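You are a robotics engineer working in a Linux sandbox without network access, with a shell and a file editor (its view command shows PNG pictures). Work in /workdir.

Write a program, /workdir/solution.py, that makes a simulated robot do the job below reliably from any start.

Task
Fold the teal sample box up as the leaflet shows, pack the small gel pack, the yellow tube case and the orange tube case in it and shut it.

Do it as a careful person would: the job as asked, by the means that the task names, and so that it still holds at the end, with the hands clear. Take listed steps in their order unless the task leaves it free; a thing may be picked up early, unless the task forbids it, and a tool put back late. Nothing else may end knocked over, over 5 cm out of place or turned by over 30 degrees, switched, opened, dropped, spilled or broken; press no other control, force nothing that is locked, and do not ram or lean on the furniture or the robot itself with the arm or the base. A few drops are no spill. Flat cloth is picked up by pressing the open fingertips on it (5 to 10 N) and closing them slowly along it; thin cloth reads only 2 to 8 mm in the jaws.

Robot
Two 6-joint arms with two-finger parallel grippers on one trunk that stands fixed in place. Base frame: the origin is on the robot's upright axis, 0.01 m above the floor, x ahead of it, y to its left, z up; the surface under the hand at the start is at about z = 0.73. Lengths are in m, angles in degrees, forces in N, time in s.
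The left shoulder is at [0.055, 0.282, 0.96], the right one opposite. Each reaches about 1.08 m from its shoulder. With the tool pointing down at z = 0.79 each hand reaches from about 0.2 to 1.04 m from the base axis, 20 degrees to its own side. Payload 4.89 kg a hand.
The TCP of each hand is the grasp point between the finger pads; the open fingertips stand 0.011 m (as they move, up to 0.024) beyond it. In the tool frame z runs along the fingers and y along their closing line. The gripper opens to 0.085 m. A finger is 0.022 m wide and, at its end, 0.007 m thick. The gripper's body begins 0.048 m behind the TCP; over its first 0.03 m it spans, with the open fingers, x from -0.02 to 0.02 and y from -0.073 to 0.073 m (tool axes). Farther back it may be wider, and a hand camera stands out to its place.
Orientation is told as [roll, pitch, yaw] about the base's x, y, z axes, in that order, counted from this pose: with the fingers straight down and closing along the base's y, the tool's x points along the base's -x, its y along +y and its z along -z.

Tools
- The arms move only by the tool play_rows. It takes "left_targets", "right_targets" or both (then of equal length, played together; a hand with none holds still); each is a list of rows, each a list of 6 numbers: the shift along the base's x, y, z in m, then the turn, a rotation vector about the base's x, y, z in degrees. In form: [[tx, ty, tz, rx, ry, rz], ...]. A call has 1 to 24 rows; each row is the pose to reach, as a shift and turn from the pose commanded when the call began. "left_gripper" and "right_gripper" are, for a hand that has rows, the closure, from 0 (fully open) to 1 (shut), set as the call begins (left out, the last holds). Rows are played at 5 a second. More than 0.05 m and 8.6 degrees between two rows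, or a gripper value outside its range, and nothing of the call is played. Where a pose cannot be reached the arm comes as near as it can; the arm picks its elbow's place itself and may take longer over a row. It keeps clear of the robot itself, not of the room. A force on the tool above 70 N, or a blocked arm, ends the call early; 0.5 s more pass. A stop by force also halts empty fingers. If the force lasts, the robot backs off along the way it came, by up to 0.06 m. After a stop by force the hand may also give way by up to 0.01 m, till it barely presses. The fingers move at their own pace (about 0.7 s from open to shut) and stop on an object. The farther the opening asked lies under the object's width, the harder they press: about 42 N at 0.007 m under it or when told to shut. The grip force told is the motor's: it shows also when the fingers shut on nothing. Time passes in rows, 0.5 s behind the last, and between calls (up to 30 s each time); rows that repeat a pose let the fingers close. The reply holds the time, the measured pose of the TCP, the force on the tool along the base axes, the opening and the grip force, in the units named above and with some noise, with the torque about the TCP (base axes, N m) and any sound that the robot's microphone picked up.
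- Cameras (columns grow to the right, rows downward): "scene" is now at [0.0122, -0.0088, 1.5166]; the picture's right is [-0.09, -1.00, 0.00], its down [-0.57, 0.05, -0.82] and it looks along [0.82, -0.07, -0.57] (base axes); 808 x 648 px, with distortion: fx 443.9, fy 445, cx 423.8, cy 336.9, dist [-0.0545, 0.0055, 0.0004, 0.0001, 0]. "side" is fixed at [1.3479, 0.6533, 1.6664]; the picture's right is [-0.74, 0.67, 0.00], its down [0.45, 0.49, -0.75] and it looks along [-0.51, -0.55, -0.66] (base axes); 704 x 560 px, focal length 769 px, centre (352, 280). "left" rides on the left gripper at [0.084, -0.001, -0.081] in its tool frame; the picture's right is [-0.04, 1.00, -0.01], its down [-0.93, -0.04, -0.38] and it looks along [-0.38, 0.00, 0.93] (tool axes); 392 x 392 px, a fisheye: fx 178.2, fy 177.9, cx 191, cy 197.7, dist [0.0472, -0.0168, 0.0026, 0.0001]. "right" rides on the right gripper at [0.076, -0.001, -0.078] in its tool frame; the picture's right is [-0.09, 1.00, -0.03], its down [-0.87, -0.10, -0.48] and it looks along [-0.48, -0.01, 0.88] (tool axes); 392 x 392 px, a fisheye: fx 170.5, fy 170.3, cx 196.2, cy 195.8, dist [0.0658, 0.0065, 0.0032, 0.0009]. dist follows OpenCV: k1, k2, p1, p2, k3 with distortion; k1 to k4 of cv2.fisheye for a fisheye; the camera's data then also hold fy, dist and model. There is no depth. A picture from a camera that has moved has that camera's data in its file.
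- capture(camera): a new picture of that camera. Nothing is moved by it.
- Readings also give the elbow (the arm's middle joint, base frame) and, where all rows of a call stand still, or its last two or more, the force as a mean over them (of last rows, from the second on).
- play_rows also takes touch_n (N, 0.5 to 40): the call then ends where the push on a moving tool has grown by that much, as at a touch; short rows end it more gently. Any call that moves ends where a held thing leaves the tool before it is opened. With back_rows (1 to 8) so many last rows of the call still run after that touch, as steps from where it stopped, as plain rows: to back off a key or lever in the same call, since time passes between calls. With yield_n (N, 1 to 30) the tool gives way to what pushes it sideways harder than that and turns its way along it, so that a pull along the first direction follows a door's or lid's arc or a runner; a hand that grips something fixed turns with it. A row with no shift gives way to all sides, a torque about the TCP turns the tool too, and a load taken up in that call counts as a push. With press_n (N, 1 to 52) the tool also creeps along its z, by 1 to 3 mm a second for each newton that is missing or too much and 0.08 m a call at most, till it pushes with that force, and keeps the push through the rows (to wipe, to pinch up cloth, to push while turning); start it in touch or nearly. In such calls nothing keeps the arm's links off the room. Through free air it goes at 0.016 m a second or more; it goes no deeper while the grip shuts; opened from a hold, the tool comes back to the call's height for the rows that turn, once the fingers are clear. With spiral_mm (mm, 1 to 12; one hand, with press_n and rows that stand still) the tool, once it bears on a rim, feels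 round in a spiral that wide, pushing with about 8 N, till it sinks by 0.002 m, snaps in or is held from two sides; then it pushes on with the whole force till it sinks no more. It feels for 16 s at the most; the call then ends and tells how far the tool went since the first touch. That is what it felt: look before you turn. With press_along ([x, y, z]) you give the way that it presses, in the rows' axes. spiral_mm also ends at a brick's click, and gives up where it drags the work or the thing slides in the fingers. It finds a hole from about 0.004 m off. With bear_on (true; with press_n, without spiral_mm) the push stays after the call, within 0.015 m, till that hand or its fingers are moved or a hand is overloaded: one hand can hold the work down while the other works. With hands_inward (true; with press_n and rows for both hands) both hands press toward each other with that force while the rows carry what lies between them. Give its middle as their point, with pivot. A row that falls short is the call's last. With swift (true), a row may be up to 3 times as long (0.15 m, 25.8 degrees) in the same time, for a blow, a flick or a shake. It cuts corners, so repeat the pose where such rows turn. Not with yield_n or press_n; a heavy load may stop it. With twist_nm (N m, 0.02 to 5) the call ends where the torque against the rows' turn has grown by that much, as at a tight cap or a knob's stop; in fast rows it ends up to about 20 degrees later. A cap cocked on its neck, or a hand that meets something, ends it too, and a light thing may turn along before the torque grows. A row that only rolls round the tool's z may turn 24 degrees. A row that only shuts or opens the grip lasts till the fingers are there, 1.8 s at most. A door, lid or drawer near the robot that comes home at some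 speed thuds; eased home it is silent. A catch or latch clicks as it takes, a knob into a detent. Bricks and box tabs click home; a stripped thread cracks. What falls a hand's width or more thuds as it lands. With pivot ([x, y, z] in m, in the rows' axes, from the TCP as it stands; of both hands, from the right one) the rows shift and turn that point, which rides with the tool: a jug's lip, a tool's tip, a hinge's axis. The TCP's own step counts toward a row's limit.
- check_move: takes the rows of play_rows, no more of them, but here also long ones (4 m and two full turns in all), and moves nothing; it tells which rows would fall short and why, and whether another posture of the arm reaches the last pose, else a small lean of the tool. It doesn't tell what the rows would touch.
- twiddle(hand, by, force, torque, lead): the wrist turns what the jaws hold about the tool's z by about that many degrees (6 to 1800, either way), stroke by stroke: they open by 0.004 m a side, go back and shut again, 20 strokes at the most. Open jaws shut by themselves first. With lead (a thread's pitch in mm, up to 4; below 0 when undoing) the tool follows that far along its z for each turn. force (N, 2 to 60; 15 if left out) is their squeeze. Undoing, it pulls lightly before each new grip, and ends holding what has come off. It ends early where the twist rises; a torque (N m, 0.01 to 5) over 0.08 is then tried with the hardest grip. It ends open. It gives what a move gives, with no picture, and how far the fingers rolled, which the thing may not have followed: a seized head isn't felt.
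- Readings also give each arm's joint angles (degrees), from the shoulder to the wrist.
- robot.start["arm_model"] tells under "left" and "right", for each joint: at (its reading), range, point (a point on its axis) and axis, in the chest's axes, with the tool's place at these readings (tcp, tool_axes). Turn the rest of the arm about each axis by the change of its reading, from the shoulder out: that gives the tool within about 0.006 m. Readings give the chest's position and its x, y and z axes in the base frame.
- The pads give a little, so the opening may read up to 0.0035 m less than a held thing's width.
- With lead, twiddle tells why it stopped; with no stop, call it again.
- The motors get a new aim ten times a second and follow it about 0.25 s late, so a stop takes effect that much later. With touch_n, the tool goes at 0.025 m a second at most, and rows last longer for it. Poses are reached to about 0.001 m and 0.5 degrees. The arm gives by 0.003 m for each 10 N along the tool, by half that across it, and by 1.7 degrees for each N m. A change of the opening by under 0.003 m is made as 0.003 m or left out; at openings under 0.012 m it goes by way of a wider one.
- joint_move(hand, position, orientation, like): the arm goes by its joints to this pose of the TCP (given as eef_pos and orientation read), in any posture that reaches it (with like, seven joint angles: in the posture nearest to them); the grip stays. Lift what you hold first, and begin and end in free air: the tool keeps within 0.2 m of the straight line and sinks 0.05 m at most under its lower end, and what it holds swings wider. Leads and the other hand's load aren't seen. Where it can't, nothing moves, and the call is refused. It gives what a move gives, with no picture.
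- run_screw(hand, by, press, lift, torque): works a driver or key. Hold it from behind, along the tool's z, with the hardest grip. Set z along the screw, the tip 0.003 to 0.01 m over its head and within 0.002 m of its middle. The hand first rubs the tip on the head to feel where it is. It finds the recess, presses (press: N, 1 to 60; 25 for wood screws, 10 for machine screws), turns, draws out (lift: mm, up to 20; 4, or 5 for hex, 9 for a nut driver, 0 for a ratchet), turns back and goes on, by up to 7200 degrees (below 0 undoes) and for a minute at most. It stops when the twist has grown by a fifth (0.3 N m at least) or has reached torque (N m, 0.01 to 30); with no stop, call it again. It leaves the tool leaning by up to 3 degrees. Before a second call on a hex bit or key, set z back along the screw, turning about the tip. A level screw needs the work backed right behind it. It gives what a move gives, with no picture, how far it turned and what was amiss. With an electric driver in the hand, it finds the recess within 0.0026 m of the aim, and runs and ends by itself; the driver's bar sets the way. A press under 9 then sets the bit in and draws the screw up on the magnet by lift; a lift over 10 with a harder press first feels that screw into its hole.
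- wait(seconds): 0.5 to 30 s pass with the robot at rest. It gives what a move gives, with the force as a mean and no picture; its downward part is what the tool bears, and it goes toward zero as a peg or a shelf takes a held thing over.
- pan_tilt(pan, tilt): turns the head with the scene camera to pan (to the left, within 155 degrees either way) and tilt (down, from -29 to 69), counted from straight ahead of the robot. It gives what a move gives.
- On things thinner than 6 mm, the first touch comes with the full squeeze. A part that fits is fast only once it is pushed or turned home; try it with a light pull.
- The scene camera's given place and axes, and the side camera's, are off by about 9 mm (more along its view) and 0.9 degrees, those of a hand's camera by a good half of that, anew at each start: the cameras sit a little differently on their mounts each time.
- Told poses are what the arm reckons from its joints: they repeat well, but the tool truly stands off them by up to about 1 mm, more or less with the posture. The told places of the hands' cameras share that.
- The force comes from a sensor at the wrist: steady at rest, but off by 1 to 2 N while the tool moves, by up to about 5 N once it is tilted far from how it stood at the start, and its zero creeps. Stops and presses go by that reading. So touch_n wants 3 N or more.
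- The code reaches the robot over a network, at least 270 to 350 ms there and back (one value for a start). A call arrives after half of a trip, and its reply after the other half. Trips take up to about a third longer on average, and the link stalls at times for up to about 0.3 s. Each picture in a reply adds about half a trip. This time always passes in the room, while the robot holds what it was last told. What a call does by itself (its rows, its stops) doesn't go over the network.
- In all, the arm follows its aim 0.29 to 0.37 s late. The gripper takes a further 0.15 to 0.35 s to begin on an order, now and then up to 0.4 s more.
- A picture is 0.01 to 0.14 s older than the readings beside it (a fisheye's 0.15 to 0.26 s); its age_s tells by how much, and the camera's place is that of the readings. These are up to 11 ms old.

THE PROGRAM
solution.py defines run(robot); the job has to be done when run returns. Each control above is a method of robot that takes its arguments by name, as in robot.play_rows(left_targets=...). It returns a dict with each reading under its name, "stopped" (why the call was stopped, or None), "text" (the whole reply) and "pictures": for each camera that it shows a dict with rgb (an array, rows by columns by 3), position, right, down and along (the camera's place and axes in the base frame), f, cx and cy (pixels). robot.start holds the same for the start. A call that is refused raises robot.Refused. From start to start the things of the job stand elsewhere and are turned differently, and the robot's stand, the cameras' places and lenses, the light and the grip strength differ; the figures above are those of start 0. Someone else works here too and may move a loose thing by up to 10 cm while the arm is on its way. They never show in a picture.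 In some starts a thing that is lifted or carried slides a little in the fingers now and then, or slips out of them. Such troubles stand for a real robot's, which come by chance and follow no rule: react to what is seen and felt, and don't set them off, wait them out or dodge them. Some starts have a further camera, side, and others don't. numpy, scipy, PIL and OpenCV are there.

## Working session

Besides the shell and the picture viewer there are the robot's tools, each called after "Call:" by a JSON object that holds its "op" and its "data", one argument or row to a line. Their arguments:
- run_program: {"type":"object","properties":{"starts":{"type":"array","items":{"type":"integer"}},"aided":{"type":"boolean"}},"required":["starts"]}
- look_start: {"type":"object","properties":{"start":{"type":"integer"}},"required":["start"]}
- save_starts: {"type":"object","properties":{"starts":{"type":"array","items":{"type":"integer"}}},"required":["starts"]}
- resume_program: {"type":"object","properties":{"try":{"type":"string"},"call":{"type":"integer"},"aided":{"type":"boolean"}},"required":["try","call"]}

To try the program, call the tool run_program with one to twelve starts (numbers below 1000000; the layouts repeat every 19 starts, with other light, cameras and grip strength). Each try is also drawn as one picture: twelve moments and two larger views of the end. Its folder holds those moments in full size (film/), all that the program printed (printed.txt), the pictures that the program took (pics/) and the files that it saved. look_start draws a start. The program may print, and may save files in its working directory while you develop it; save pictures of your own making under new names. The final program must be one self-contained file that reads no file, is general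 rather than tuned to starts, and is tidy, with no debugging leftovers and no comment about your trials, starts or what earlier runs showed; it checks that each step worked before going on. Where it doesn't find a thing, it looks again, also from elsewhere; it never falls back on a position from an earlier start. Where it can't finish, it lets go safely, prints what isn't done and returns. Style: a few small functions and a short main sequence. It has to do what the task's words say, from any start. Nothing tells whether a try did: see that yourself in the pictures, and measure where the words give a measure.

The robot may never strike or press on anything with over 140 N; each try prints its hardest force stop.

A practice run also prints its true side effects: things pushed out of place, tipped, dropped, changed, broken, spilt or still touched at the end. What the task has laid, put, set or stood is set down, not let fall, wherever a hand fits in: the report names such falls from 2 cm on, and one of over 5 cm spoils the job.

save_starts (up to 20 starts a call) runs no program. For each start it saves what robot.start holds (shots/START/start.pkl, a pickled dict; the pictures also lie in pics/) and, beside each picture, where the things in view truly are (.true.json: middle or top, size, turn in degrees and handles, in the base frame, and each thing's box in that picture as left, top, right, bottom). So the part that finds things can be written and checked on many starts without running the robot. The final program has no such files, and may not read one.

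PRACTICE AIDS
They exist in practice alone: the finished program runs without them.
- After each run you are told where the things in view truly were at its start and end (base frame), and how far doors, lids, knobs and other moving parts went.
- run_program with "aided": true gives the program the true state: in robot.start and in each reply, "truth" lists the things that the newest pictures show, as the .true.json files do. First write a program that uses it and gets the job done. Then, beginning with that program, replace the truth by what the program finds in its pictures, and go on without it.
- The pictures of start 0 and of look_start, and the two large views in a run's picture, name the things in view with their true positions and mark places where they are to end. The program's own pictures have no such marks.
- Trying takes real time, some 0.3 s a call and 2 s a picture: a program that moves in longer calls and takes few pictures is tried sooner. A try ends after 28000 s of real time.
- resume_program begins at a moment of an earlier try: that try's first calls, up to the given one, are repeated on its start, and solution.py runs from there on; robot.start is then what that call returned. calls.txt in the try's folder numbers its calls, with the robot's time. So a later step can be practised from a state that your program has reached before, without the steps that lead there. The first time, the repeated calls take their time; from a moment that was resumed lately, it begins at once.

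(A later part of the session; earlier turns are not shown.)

View /workdir/shots/0/pics/000_scene.png

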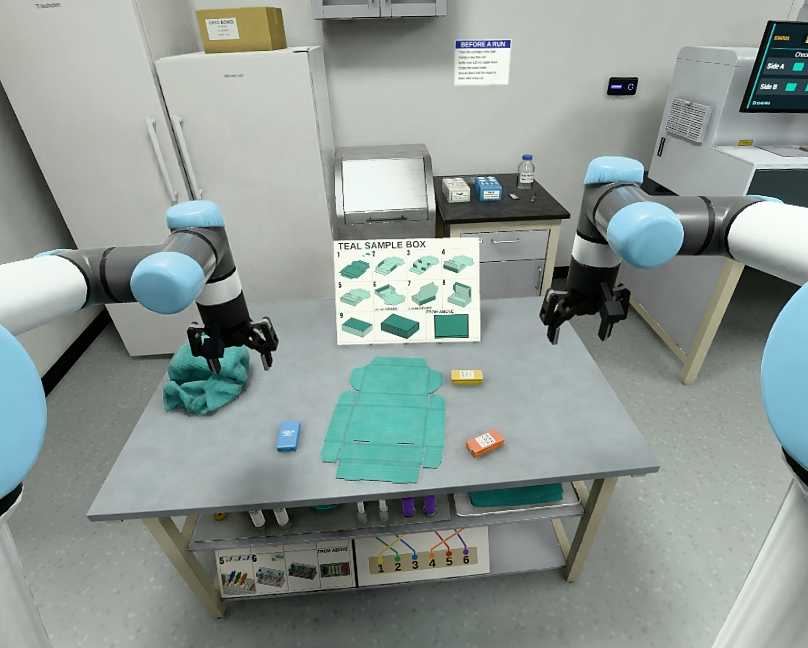

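View /workdir/tmp/m0.png

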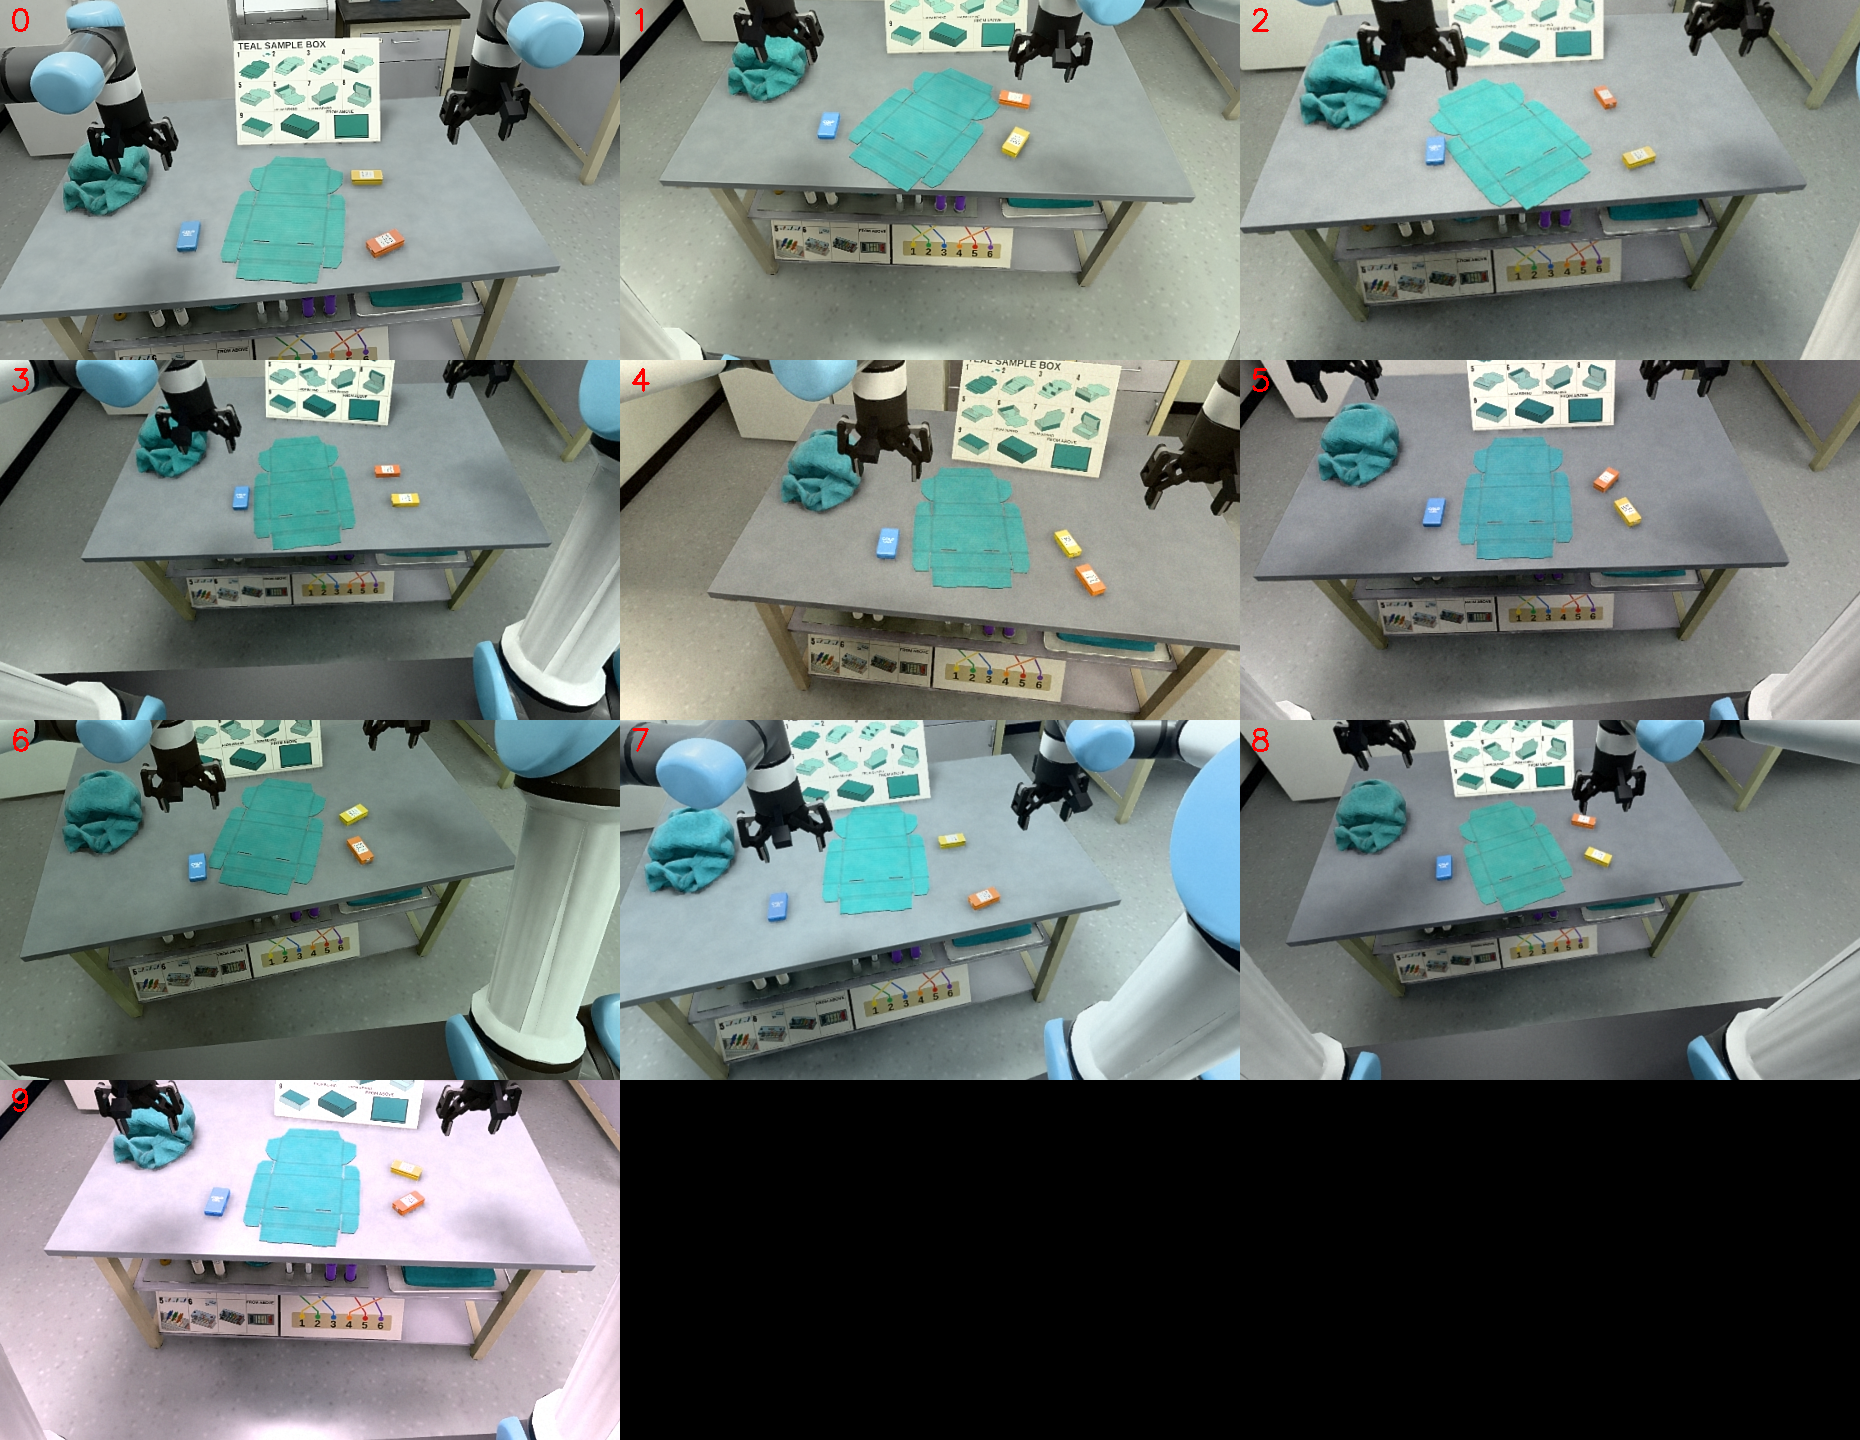

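View /workdir/tmp/m10.png

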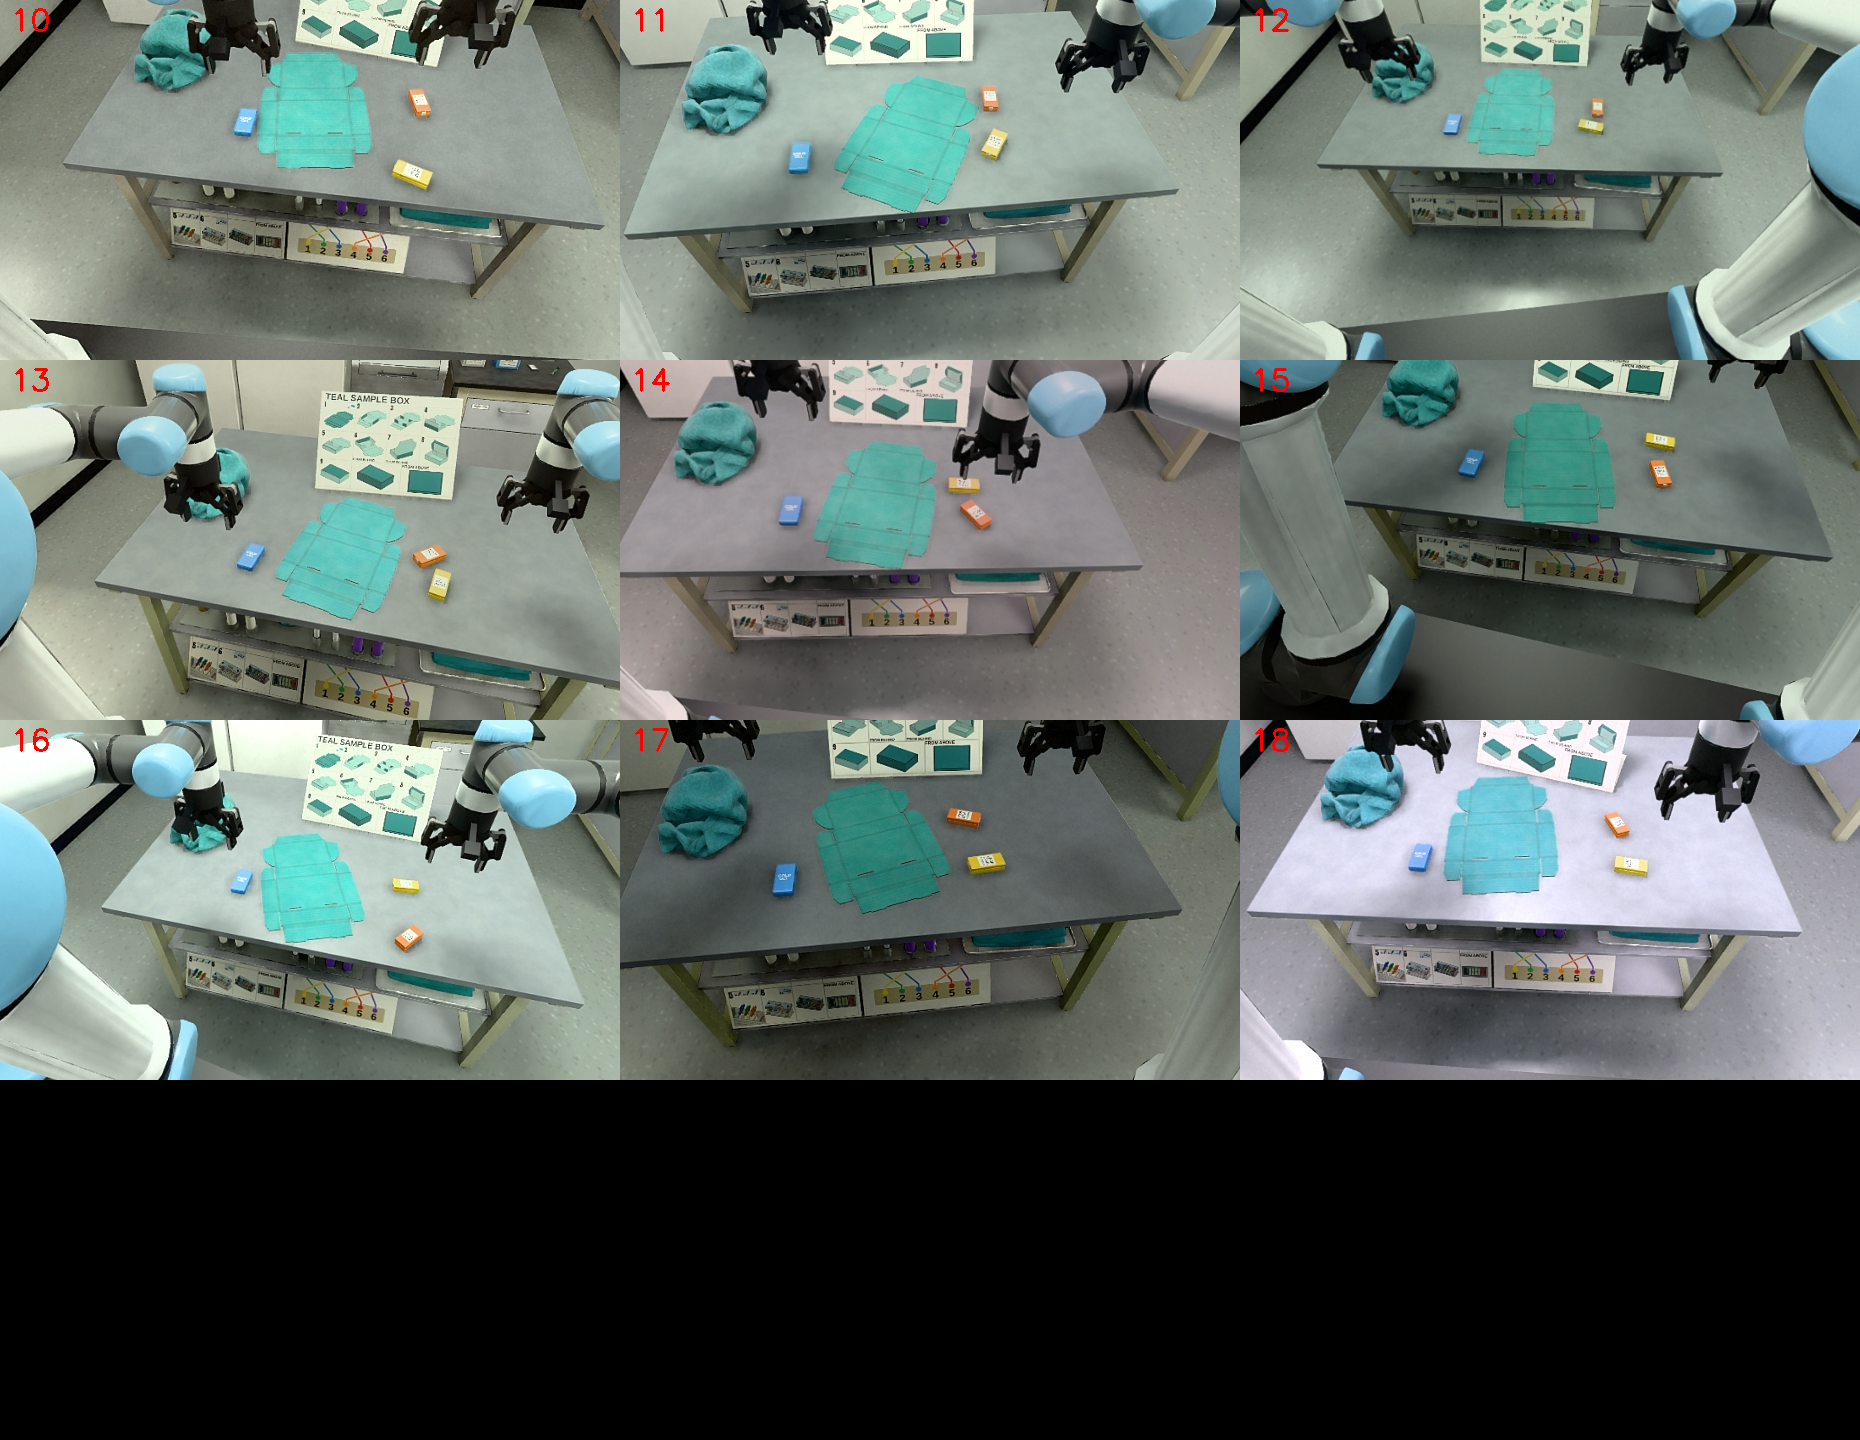

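```bash
cd /workdir; mkdir -p dev; cat > dev/lib0.py <<'E'
import numpy as np, cv2, json, pickle
from scipy.spatial.transform import Rotation as Rot

DOWN = np.diag([-1.0, 1.0, -1.0])
def rot(axis, deg):
    a = np.eye(3)['xyz'.index(axis)] if isinstance(axis, str) else np.asarray(axis, float) / np.linalg.norm(axis)
    return Rot.from_rotvec(a * np.radians(deg)).as_matrix()

class Arms:
    def __init__(s, robot):
        s.r = robot; s.last = robot.start
        s.cmd = {h: s.measured(h) for h in ('left', 'right')}
    def measured(s, h):
        return (np.array(s.last[h + '_eef_pos'], float), Rot.from_euler('xyz', s.last[h + '_orientation'], degrees=True).as_matrix() @ DOWN)
    def play(s, paths, grip=None, **kw):
        n = max(len(p) for p in paths.values())
        paths = {h: list(p) + [p[-1]] * (n - len(p)) for h, p in paths.items()}
        for i in range(0, n, 24):
            a = dict(kw)
            for h, p in paths.items():
                p0, R0 = s.cmd[h]
                a[h + '_targets'] = [[*map(float, q - p0), *map(float, Rot.from_matrix(R @ R0.T).as_rotvec(degrees=True))] for q, R in p[i:i + 24]]
                if grip and h in grip and i == 0: a[h + '_gripper'] = grip[h]
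            s.last = s.r.play_rows(**a)
            for h, p in paths.items():
                s.cmd[h] = s.measured(h) if s.last['stopped'] else p[i:i + 24][-1]
            if s.last['stopped']:
                print('STOP', s.last['stopped']); break
        return s.last
    def line(s, h, ways, step=0.04, turn=8.0):
        out = []; p0, R0 = s.cmd[h]
        for p, R in ways:
            p = np.asarray(p, float); rv = Rot.from_matrix(R @ R0.T).as_rotvec()
            n = max(1, int(np.ceil(max(np.linalg.norm(p - p0) / step, np.degrees(np.linalg.norm(rv)) / turn))))
            out += [(p0 + (p - p0) * k / n, Rot.from_rotvec(rv * k / n).as_matrix() @ R0) for k in range(1, n + 1)]
            p0, R0 = p, R
        return out
    def go(s, h, p, R, grip=None, step=0.04, **kw):
        return s.play({h: s.line(h, [(p, R)], step)}, None if grip is None else {h: grip}, **kw)
E
cat dev/lib0.py > solution.py; cat >> solution.py <<'E'
def run(robot):
    A = Arms(robot)
    r = A.go('right', [0.80, -0.02, 0.95], rot('y', 28) @ DOWN, grip=0.0)
    print(r['text']); print(list(r.keys())); print(list(r['pictures'].keys()))
    r = robot.capture(camera='right'); print(r['text']); print(list(r.keys()))
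    for p in ([0.66, 0.1, 0.80], [0.64, -0.05, 0.80], [0.86, -0.09, 0.80], [0.88, 0.07, 0.80], [0.96, -0.03, 0.80]):
        A.go('right', p, rot('y', 20) @ DOWN)
        robot.capture(camera='right')
    for p in ([1.0, -0.05, 0.93], [1.06, 0.04, 0.96], [1.06, -0.06, 0.96],[1.06, -0.16, 0.96]):
        r = A.go('right', p, rot('y', -35) @ DOWN)
        robot.capture(camera='right')
    print(json.dumps(r.get('truth')))
E
```

```text
(no output)
```

Call:
{"op": "run_program", "data": {
  "starts": [0],
  "aided": true
}}

```text
start 0: the program ran to its end; ended at 26 s after 20 calls; force stops 0; side effects: none; picture: runs/002_start0/film.png
truly, at the start (base frame, m): teal sample box middle [0.756, 0.013, 0.732], turned -100.0 degrees; small gel pack middle [0.74, 0.238, 0.739]; teal sample box inside top [0.757, 0.012, 0.733], turned -100.0 degrees; yellow tube case middle [0.891, -0.203, 0.741], turned -7.0 degrees; orange tube case middle [0.666, -0.204, 0.741], turned -158.0 degrees; teal sample box left front ear middle [0.691, 0.14, 0.732], turned to -0.0 degrees (shut 90.0, open 0.0); teal sample box left side middle [0.776, 0.125, 0.732], turned to 0.0 degrees (shut 90.0, open 0.0); teal sample box wall top middle [0.647, 0.032, 0.732], turned to -0.0 degrees (shut 90.0, open 0.0); teal sample box inner wall middle [0.622, 0.037, 0.732], turned to 0.0 degrees (shut 90.0, open 0.0); teal sample box front wall middle [0.673, 0.028, 0.732], turned to -0.0 degrees (shut 90.0, open 0.0); teal sample box left back ear middle [0.858, 0.11, 0.732], turned to 0.0 degrees (shut 90.0, open 0.0); teal sample box back wall middle [0.838, -0.003, 0.732], turned to -0.0 degrees (shut 90.0, open 0.0); teal sample box right front ear middle [0.65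, -0.084, 0.732], turned to -0.0 degrees (shut 90.0, open 0.0); teal sample box left lid wing middle [0.937, 0.085, 0.732], turned to 0.0 degrees (shut 90.0, open 0.0); teal sample box right side middle [0.735, -0.1, 0.732], turned to 0.0 degrees (shut 90.0, open 0.0); teal lab t-shirt middle [0.96, 0.484, 0.776], its own corners (two of the hem, then the upper outer ends) [[1.002, 0.582, 0.732], [0.984, 0.551, 0.732], [0.921, 0.582, 0.761], [0.934, 0.58, 0.734]], the middle of its top edge [0.938, 0.426, 0.809], 12% lying open
truly, at the end (base frame, m): teal sample box middle [0.756, 0.013, 0.732], turned -100.0 degrees; small gel pack middle [0.74, 0.238, 0.739]; teal sample box inside top [0.757, 0.012, 0.733], turned -100.0 degrees; yellow tube case middle [0.891, -0.203, 0.741], turned -7.0 degrees; orange tube case middle [0.666, -0.204, 0.741], turned -158.0 degrees; teal sample box right lid wing middle [0.9, -0.119, 0.732], turned to 0.0 degrees (shut 90.0, open 0.0); teal sample box right back ear middle [0.817, -0.115, 0.732], turned to 0.0 degrees (shut 90.0, open 0.0); teal sample box left front ear middle [0.691, 0.14, 0.732], turned to -0.0 degrees (shut 90.0, open 0.0); sample box leaflet middle [1.167, -0.071, 0.863], turned -95.0 degrees; teal sample box lid flap middle [0.989, -0.03, 0.732], turned to 0.0 degrees (shut 90.0, open 0.0); teal sample box lid middle [0.916, -0.017, 0.732], turned to -0.0 degrees (shut 90.0, open 0.0); teal sample box left side middle [0.776, 0.125, 0.732], turned to 0.0 degrees (shut 90.0, open 0.0); teal sample box back wall middle [0.838, -0.003, 0.732], turned to -0.0 degrees (shut 90.0, open 0.0); teal sample box right side middle [0.735, -0.1, 0.732], turned to 0.0 degrees (shut 90.0, open 0.0); teal sample box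 wall top middle [0.647, 0.032, 0.732], turned to -0.0 degrees (shut 90.0, open 0.0); teal sample box inner wall middle [0.622, 0.037, 0.732], turned to 0.0 degrees (shut 90.0, open 0.0)
truly, parts that move: teal sample box left front ear turns from 90 (shut) to 0 (open) degrees: -0 at the start, -0 to -0 on the way, -0 at the end; teal sample box left side turns from 90 (shut) to 0 (open) degrees: 0 at the start, 0 to 0 on the way, 0 at the end; teal sample box wall top turns from 90 (shut) to 0 (open) degrees: -0 at the start, -0 to -0 on the way, -0 at the end; teal sample box inner wall turns from 90 (shut) to 0 (open) degrees: 0 at the start, 0 to 0 on the way, 0 at the end; teal sample box front wall turns from 90 (shut) to 0 (open) degrees: -0 at the start, -0 to -0 on the way, -0 at the end; teal sample box left back ear turns from 90 (shut) to 0 (open) degrees: 0 at the start, 0 to 0 on the way, 0 at the end; teal sample box back wall turns from 90 (shut) to 0 (open) degrees: -0 at the start, -0 to -0 on the way, -0 at the end; teal sample box right front ear turns from 90 (shut) to 0 (open) degrees: -0 at the start, -0 to -0 on the way, -0 at the end
se", "centre": [0.891, -0.203, 0.741], "size": [0.037, 0.08, 0.021], "yaw": -7.0, "tilt": 0, "foot_top_z": [0.73, 0.751]}, {"name": "orange tube case", "centre": [0.666, -0.204, 0.741], "size": [0.037, 0.08, 0.021], "yaw": -158.0, "tilt": 0, "foot_top_z": [0.73, 0.751]}, {"name": "teal sample box right lid wing", "centre": [0.9, -0.119, 0.732], "handles": [[0.908, -0.133, 0.732]], "moves": "turns", "axis": [-0.98, 0.18, 0.0], "pivot": [0.901, -0.102, 0.732], "now": 0.0, "shut_open": [90.0, 0.0]}, {"name": "teal sample box right back ear", "centre": [0.817, -0.115, 0.732], "handles": [[0.837, -0.114, 0.732]], "moves":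 "turns", "axis": [-0.18, -0.98, 0.0], "pivot": [0.792, -0.111, 0.732], "now": 0.0, "shut_open": [90.0, 0.0]}, {"name": "teal sample box left front ear", "centre": [0.691, 0.14, 0.732], "handles": [[0.667, 0.135, 0.732]], "moves": "turns", "axis": [0.18, 0.98, 0.0], "pivot": [0.719, 0.136, 0.732], "now": -0.0, "shut_open": [90.0, 0.0]}, {"name": "sample box leaflet", "centre": [1.167, -0.071, 0.863], "size": [0.42, 0.193, 0.265], "yaw": -95.0, "tilt": 0, "foot_top_z": [0.73, 0.996]}, {"name": "teal sample box lid flap", "centre": [0.989, -0.03, 0.732], "handles": [[1.0, -0.032, 0.732]], "moves": "turns", "axis": [-0.18, -0.98, 0.0], "pivot": [0.972, -0.027, 0.732], "now": 0.0, "shut_open": [90.0, 0.0]}, {"name": "teal sample box lid", "centre": [0.916, -0.017, 0.732], "moves": "turns", "axis": [-0.18, -0.98, 0.0], "pivot": [0.86, -0.007, 0.732], "now": -0.0, "shut_open": [90.0, 0.0]}, {"name": "teal sample box left side", "centre": [0.776, 0.125, 0.732], "moves": "turns", "axis": [0.98, -0.18, 0.0], "pivot": [0.772, 0.103, 0.732], "now": 0.0, "shut_open": [90.0, 0.0]}, {"name": "teal sample box back wall", "centre": [0.838, -0.003, 0.732], "moves": "turns", "axis": [-0.18, -0.98, 0.0], "pivot": [0.816, 0.001, 0.732], "now": -0.0, "shut_open": [90.0, 0.0]}, {"name": "teal sample box right side", "centre": [0.735, -0.1, 0.732], "moves": "turns", "axis": [-0.98, 0.18, 0.0], "pivot": [0.739, -0.077, 0.732], "now": 0.0, "shut_open": [90.0, 0.0]}, {"name": "teal sample box wall top", "centre": [0.647, 0.032, 0.732], "moves": "turns", "axis": [0.18, 0.98, 0.0], "pivot": [0.651, 0.032, 0.732], "now": -0.0, "shut_open": [90.0, 0.0]}, {"name": "teal sample box inner wall", "centre": [0.622, 0.037, 0.732], "handles": [[0.608, 0.04, 0.732]], "moves": "turns", "axis": [0.18, 0.98, 0.0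], "pivot": [0.644, 0.033, 0.732], "now": 0.0, "shut_open": [90.0, 0.0]}]
```

```bash
cd /workdir; ls -R runs | head -70; head -c 4000 runs/002_start0/printed.txt; cat runs/002_start0/calls.txt
```

```text
runs:
002_start0

runs/002_start0:
calls.txt
film
film.png
pics
printed.txt
solution.py

runs/002_start0/film:
00_0s.png
01_0s.png
02_6s.png
03_6s.png
04_11s.png
05_11s.png
06_18s.png
07_18s.png
08_23s.png
09_23s.png
10_26s.png
11_26s.png

runs/002_start0/pics:
000_left.json
000_left.png
000_right.json
000_right.png
000_scene.json
000_scene.png
000_side.json
000_side.png
002_right.json
002_right.png
005_right.json
005_right.png
007_right.json
007_right.png
010_right.json
010_right.png
012_right.json
012_right.png
014_right.json
014_right.png
017_right.json
017_right.png
019_right.json
019_right.png
021_right.json
021_right.png
024_right.json
024_right.png
time_s: 2.9
left_eef_pos: [0.6783, 0.2656, 1.0017]
left_orientation: [0.1, -0.1, 0.1]
left_ft_force: [0.0, 0.1, 0.4]
left_moment: [0.0, 0.0, -0.01]
left_width: 0.0852
left_grasp_force: 0.0
left_joint angles: [1.9, 20.4, 0.0, 86.6, 107.0, 90.1, 2.0]
left_elbow: [0.2079, 0.4081, 1.3581]
right_eef_pos: [0.7688, -0.0752, 0.9668]
right_orientation: [0.2, 23.1, 0.1]
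right_ft_force: [1.2, -1.2, -0.5]
right_moment: [0.16, 0.15, -0.1]
right_width: 0.0852
right_grasp_force: 0.0
right_joint angles: [14.3, 69.0, 0.0, 3.9, 50.5, 84.2, 13.2]
right_elbow: [0.4431, -0.3149, 1.1121]
right hand out of reach, approached as far as the arm can: row 9 (row 9: joint 3 at its end (1 is at the shoulder); short by 0.027 m and 2.0 degrees)
right joints allow a turn about the tool's z of: [160.0, -180.0]
chest position: [-0.0001, 0.0001, 0.96]
chest axes: [[1.0, 0.0001, 0.0], [-0.0001, 1.0, 0.0], [0.0, 0.0, 1.0]]
head pan, tilt: [-5.1, 35.0]
['stopped', 'text', 'time_s', 'left_eef_pos', 'left_orientation', 'left_ft_force', 'left_moment', 'left_width', 'left_grasp_force', 'left_joint angles', 'left_elbow', 'right_eef_pos', 'right_orientation', 'right_ft_force', 'right_moment', 'right_width', 'right_grasp_force', 'right_joint angles', 'right_elbow', 'right hand out of reach, approached as far as the arm can', "right joints allow a turn about the tool's z of", 'chest position', 'chest axes', 'head pan, tilt', 'truth', 'pictures']
[]
taken
['stopped', 'text', 'taken', 'truth', 'pictures']
[{"name": "teal sample box", "centre": [0.756, 0.013, 0.732], "size": [0.183, 0.123, 0.003], "yaw": -100.0, "tilt": 0, "foot_top_z": [0.73, 0.733]}, {"name": "small gel pack", "centre": [0.74, 0.238, 0.739], "corners": [[0.779, 0.216, 0.739], [0.78, 0.259, 0.739], [0.7, 0.26, 0.731], [0.699, 0.217, 0.731]], "top_z": 0.748}, {"name": "teal sample box inside", "top": [0.757, 0.012, 0.733], "size": [0.156, 0.086], "yaw": -100.0}, {"name": "yellow tube case", "centre": [0.891, -0.203, 0.741], "size": [0.037, 0.08, 0.021], "yaw": -7.0, "tilt": 0, "foot_top_z": [0.73, 0.751]}, {"name": "orange tube case", "centre": [0.666, -0.204, 0.741], "size": [0.037, 0.08, 0.021], "yaw": -158.0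, "tilt": 0, "foot_top_z": [0.73, 0.751]}, {"name": "teal sample box right lid wing", "centre": [0.9, -0.119, 0.732], "handles": [[0.908, -0.133, 0.732]], "moves": "turns", "axis": [-0.98, 0.18, 0.0], "pivot": [0.901, -0.102, 0.732], "now": 0.0, "shut_open": [90.0, 0.0]}, {"name": "teal sample box right back ear", "centre": [0.817, -0.115, 0.732], "handles": [[0.837, -0.114, 0.732]], "moves": "turns", "axis": [-0.18, -0.98, 0.0], "pivot": [0.792, -0.111, 0.732], "now": 0.0, "shut_open": [90.0, 0.0]}, {"name": "teal sample box left front ear", "centre": [0.691, 0.14, 0.732], "handles": [[0.667, 0.135, 0.732]], "moves": "turns", "axis": [0.18, 0.98, 0.0], "pivot": [0.719, 0.136, 0.732], "now": -0.0, "shut_open": [90.0, 0.0]}, {"name": "sample box leaflet", "centre": [1.167, -0.071, 0.863], "size": [0.42, 0.193, 0.265], "yaw": -95.0, "tilt": 0, "foot_top_z": [0.73, 0.996]}, {"name": "teal sample box lid flap", "centre": [0.989, -0.03, 0.732], "handles": [[1.0, -0.032, 0.732]], "moves": "turns", "axis": [-0.18, -0.98, 0.0], "pivot": [0.972, -0.027, 0.732], "now": 0.0, "shut_open": [90.0, 0.0]}, {"name": "teal sample box lid", "centre": [0.916, -0.017, 0.732], "moves": "turns", "axis": [-0.18, -0.98, 0.0], "pivot": [0.86, -0.007, 0.732], "now": -0.0, "shut_open": [90.0, 0.0]}, {"name": "teal sample box left side", "centre": [0.776, 0.125, 0.732], "moves": "turns", "axis": [0.98, -0.18, 0.0], "pivot": [0.772, 0.103, 0.732], "now": 0.0, "shut_open": [90.0, 0.0]}, {"name": "teal sample box back wall", "centre": [0.838, -0.003, 0.732], "moves": "turns", "axis": [-0.18, -0.98, 0.0], "pivot": [0.816, 0.001, 0.732], "now": -0.0, "shut_open": [90.0, 0.0]}, {"name": "teal sample box right side", "centre": [0.735, -0.1, 0.732], "moves": "turns", "axis": [-0.98, 0.18, 0.0], "pivot": [0.739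, -0.077, 0.732], "now": 0.0, 1 2.9 s play_rows
2 3.3 s capture
3 5.9 s play_rows
4 6.3 s capture
5 8.3 s play_rows
6 8.6 s capture
7 11.1 s play_rows
8 11.4 s capture
9 13.2 s play_rows
10 13.7 s capture
11 15.0 s play_rows
12 15.4 s capture
13 18.1 s play_rows
14 18.5 s capture
15 20.5 s play_rows
16 20.9 s capture
17 22.7 s play_rows
18 23.2 s capture
19 25.0 s play_rows
20 25.4 s capture
```

View /workdir/runs/002_start0/film.png

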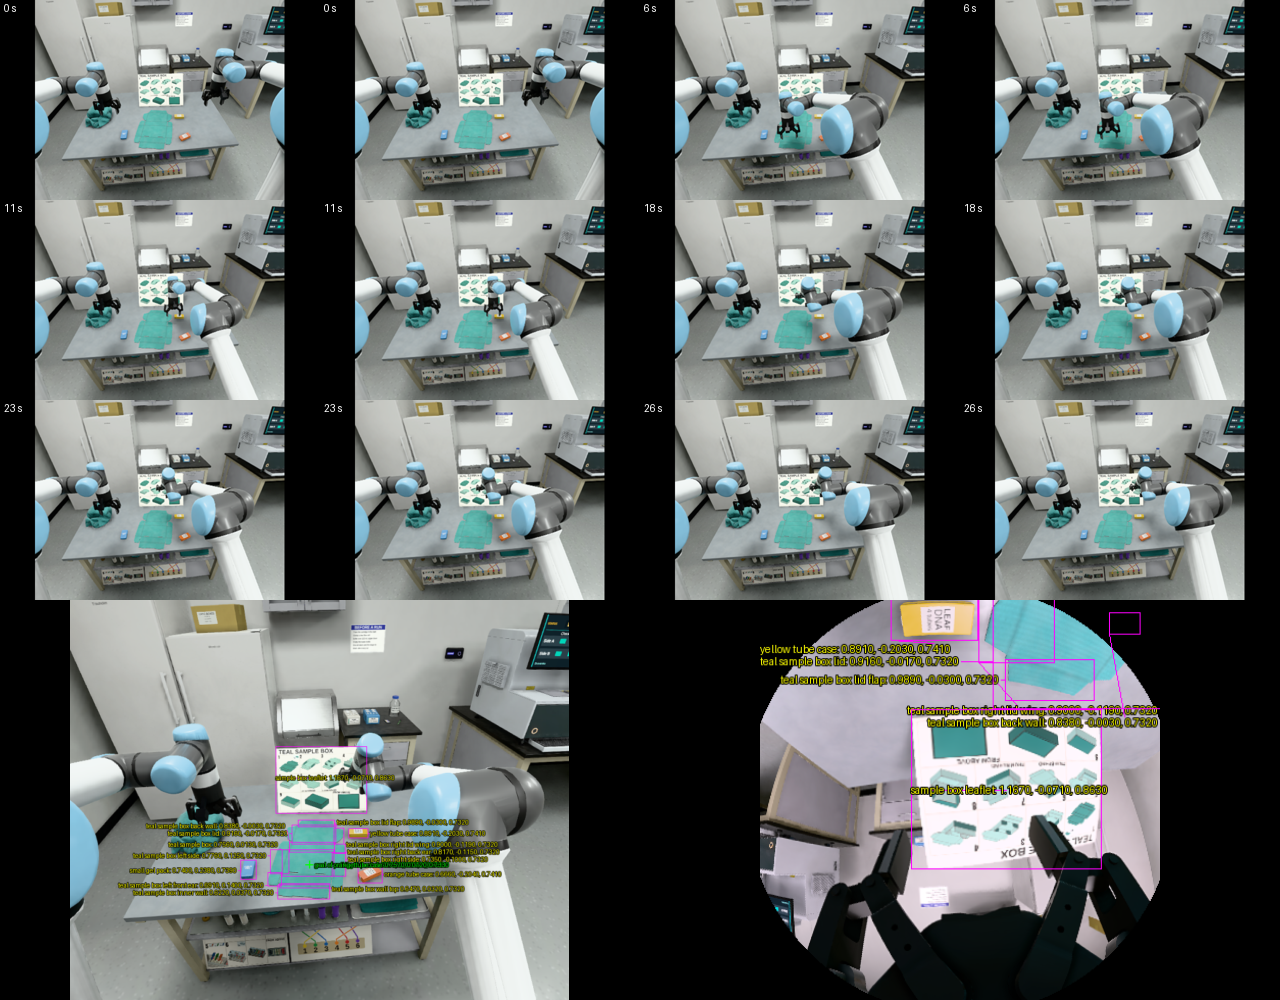

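```bash
cd /workdir; cat > dev/cam.py <<'E'
import numpy as np, cv2, json
def load(path):
    d=json.load(open(path.replace('.png','.json')))
    for k in ('position','right','down','along'): d[k]=np.array(d[k])
    d['rgb']=cv2.imread(path)[:,:,::-1].copy()
    return d
def project(c,P):
    P=np.asarray(P,float); d=P-c['position']
    x,y,z=d@c['right'],d@c['down'],d@c['along']
    k=c.get('dist'); m=c.get('model')
    if m=='fisheye':
        r=np.hypot(x,y)+1e-12; t=np.arctan2(r,z); t2=t*t
        s=t*(1+t2*(k[0]+t2*(k[1]+t2*(k[2]+t2*k[3]))))/r
        u,v=x*s,y*s
    else:
        u,v=x/z,y/z
        if k is not None:
            r2=u*u+v*v; s=1+r2*(k[0]+r2*(k[1]+r2*k[4]))
            u,v=u*s+2*k[2]*u*v+k[3]*(r2+2*u*u), v*s+k[2]*(r2+2*v*v)+2*k[3]*u*v
    return np.stack([c['f']*u+c['cx'],c.get('fy',c['f'])*v+c['cy']],-1)
def rect(c,o,a,b,na,nb,interp=cv2.INTER_CUBIC):
    j,i=np.meshgrid(np.arange(na),np.arange(nb))
    P=np.asarray(o)+j[...,None]*np.asarray(a)+i[...,None]*np.asarray(b)
    uv=project(c,P).astype(np.float32)
    return cv2.remap(c['rgb'],uv[...,0],uv[...,1],interp)
E
cat > tmp/a.py <<'E'
import sys; sys.path.insert(0,'dev')
from cam import *
import glob
fs=sorted(glob.glob('runs/002_start0/pics/0*_right.png'))[1:]
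ims=[cv2.resize(cv2.imread(f)[::-1,::-1],None,fx=1.2,fy=1.2) for f in fs]; ims+= [ims[0]*0]*2
cv2.imwrite('tmp/a.png',np.vstack([np.hstack(ims[i:i+4]) for i in (0,4,8)]))
for f in fs: print(f,load(f)['position'])
E
python3 tmp/a.py
```

```text
runs/002_start0/pics/002_right.png [ 0.7306 -0.0766  1.0675]
runs/002_start0/pics/005_right.png [0.5769 0.0431 0.9117]
runs/002_start0/pics/007_right.png [ 0.5569 -0.1067  0.9111]
runs/002_start0/pics/010_right.png [ 0.7776 -0.1469  0.9114]
runs/002_start0/pics/012_right.png [ 0.7866 -0.0588  0.9106]
runs/002_start0/pics/014_right.png [ 0.7912 -0.0683  0.9105]
runs/002_start0/pics/017_right.png [ 0.7764 -0.0885  0.9569]
runs/002_start0/pics/019_right.png [0.8362 0.0017 0.9872]
runs/002_start0/pics/021_right.png [ 0.8364 -0.0982  0.987 ]
runs/002_start0/pics/024_right.png [ 0.8362 -0.1989  0.9875]
```

View /workdir/tmp/a.png

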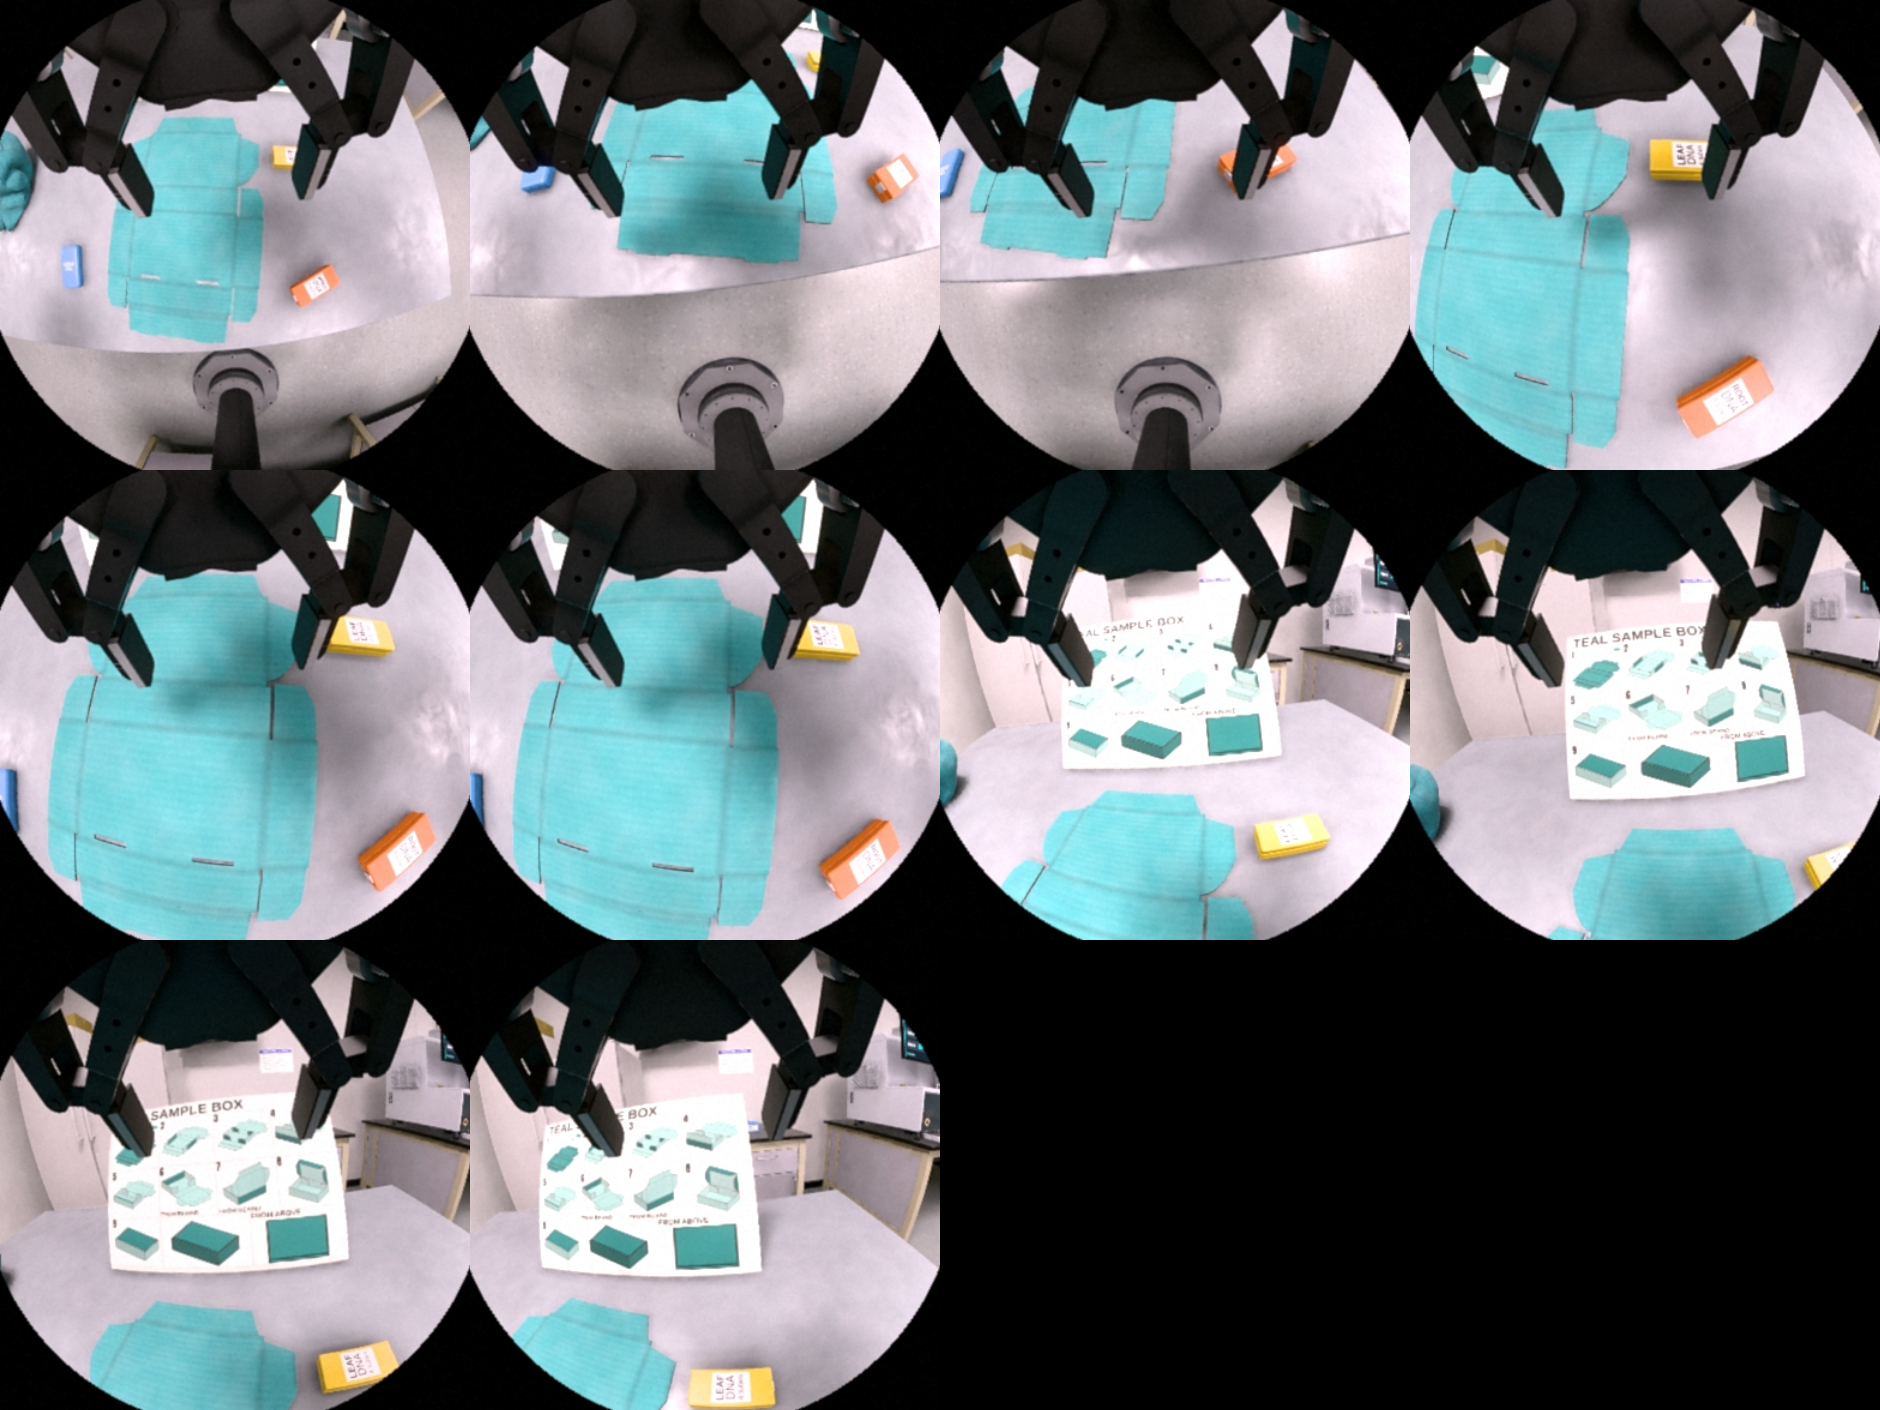

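```bash
cd /workdir; python3 - <<'E'
s=open('dev/lib0.py').read()
s=s.replace("""                s.cmd[h] = s.measured(h) if s.last['stopped'] else p[i:i + 24][-1]
            if s.last['stopped']:
                print('STOP', s.last['stopped']); break""","""                s.cmd[h] = s.measured(h) if s.last['stopped'] or 'out of reach' in s.last['text'] else p[i:i + 24][-1]
            if s.last['stopped'] or 'out of reach' in s.last['text']:
                print('STOP', s.last['stopped'], [l for l in s.last['text'].splitlines() if 'reach' in l]); break""")
open('dev/lib0.py','w').write(s)
E
cat dev/lib0.py > solution.py; cat >> solution.py <<'E'
def run(robot):
    A = Arms(robot)
    A.go('left', [0.6, 0.4, 1.0], DOWN)
    for p in ([0.74, -0.07, 0.775], [0.76, 0.10, 0.775], [0.93, 0.07, 0.775],[0.90, -0.09, 0.775]):
        A.go('right', p, DOWN, grip=1.0)
        robot.capture(camera='right')
    A.go('right', [1.03,-0.03,0.80], rot('y', -20) @ DOWN); robot.capture(camera='right')
    A.go('right', [0.98,-0.03,0.95], rot('y', -70) @ DOWN, grip=0)
    for z in (0.90, 0.99):
      for y in (0.05, -0.07, -0.19):
        x = 1.07 + (z - 0.73) * 0.097 / 0.265 + (y + 0.071) * 0.087 - 0.045
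        r = A.go('right', [x, y, z], rot('z', -5) @ rot('y', -70) @ DOWN)
        robot.capture(camera='right')
E
```

```text
(no output)
```

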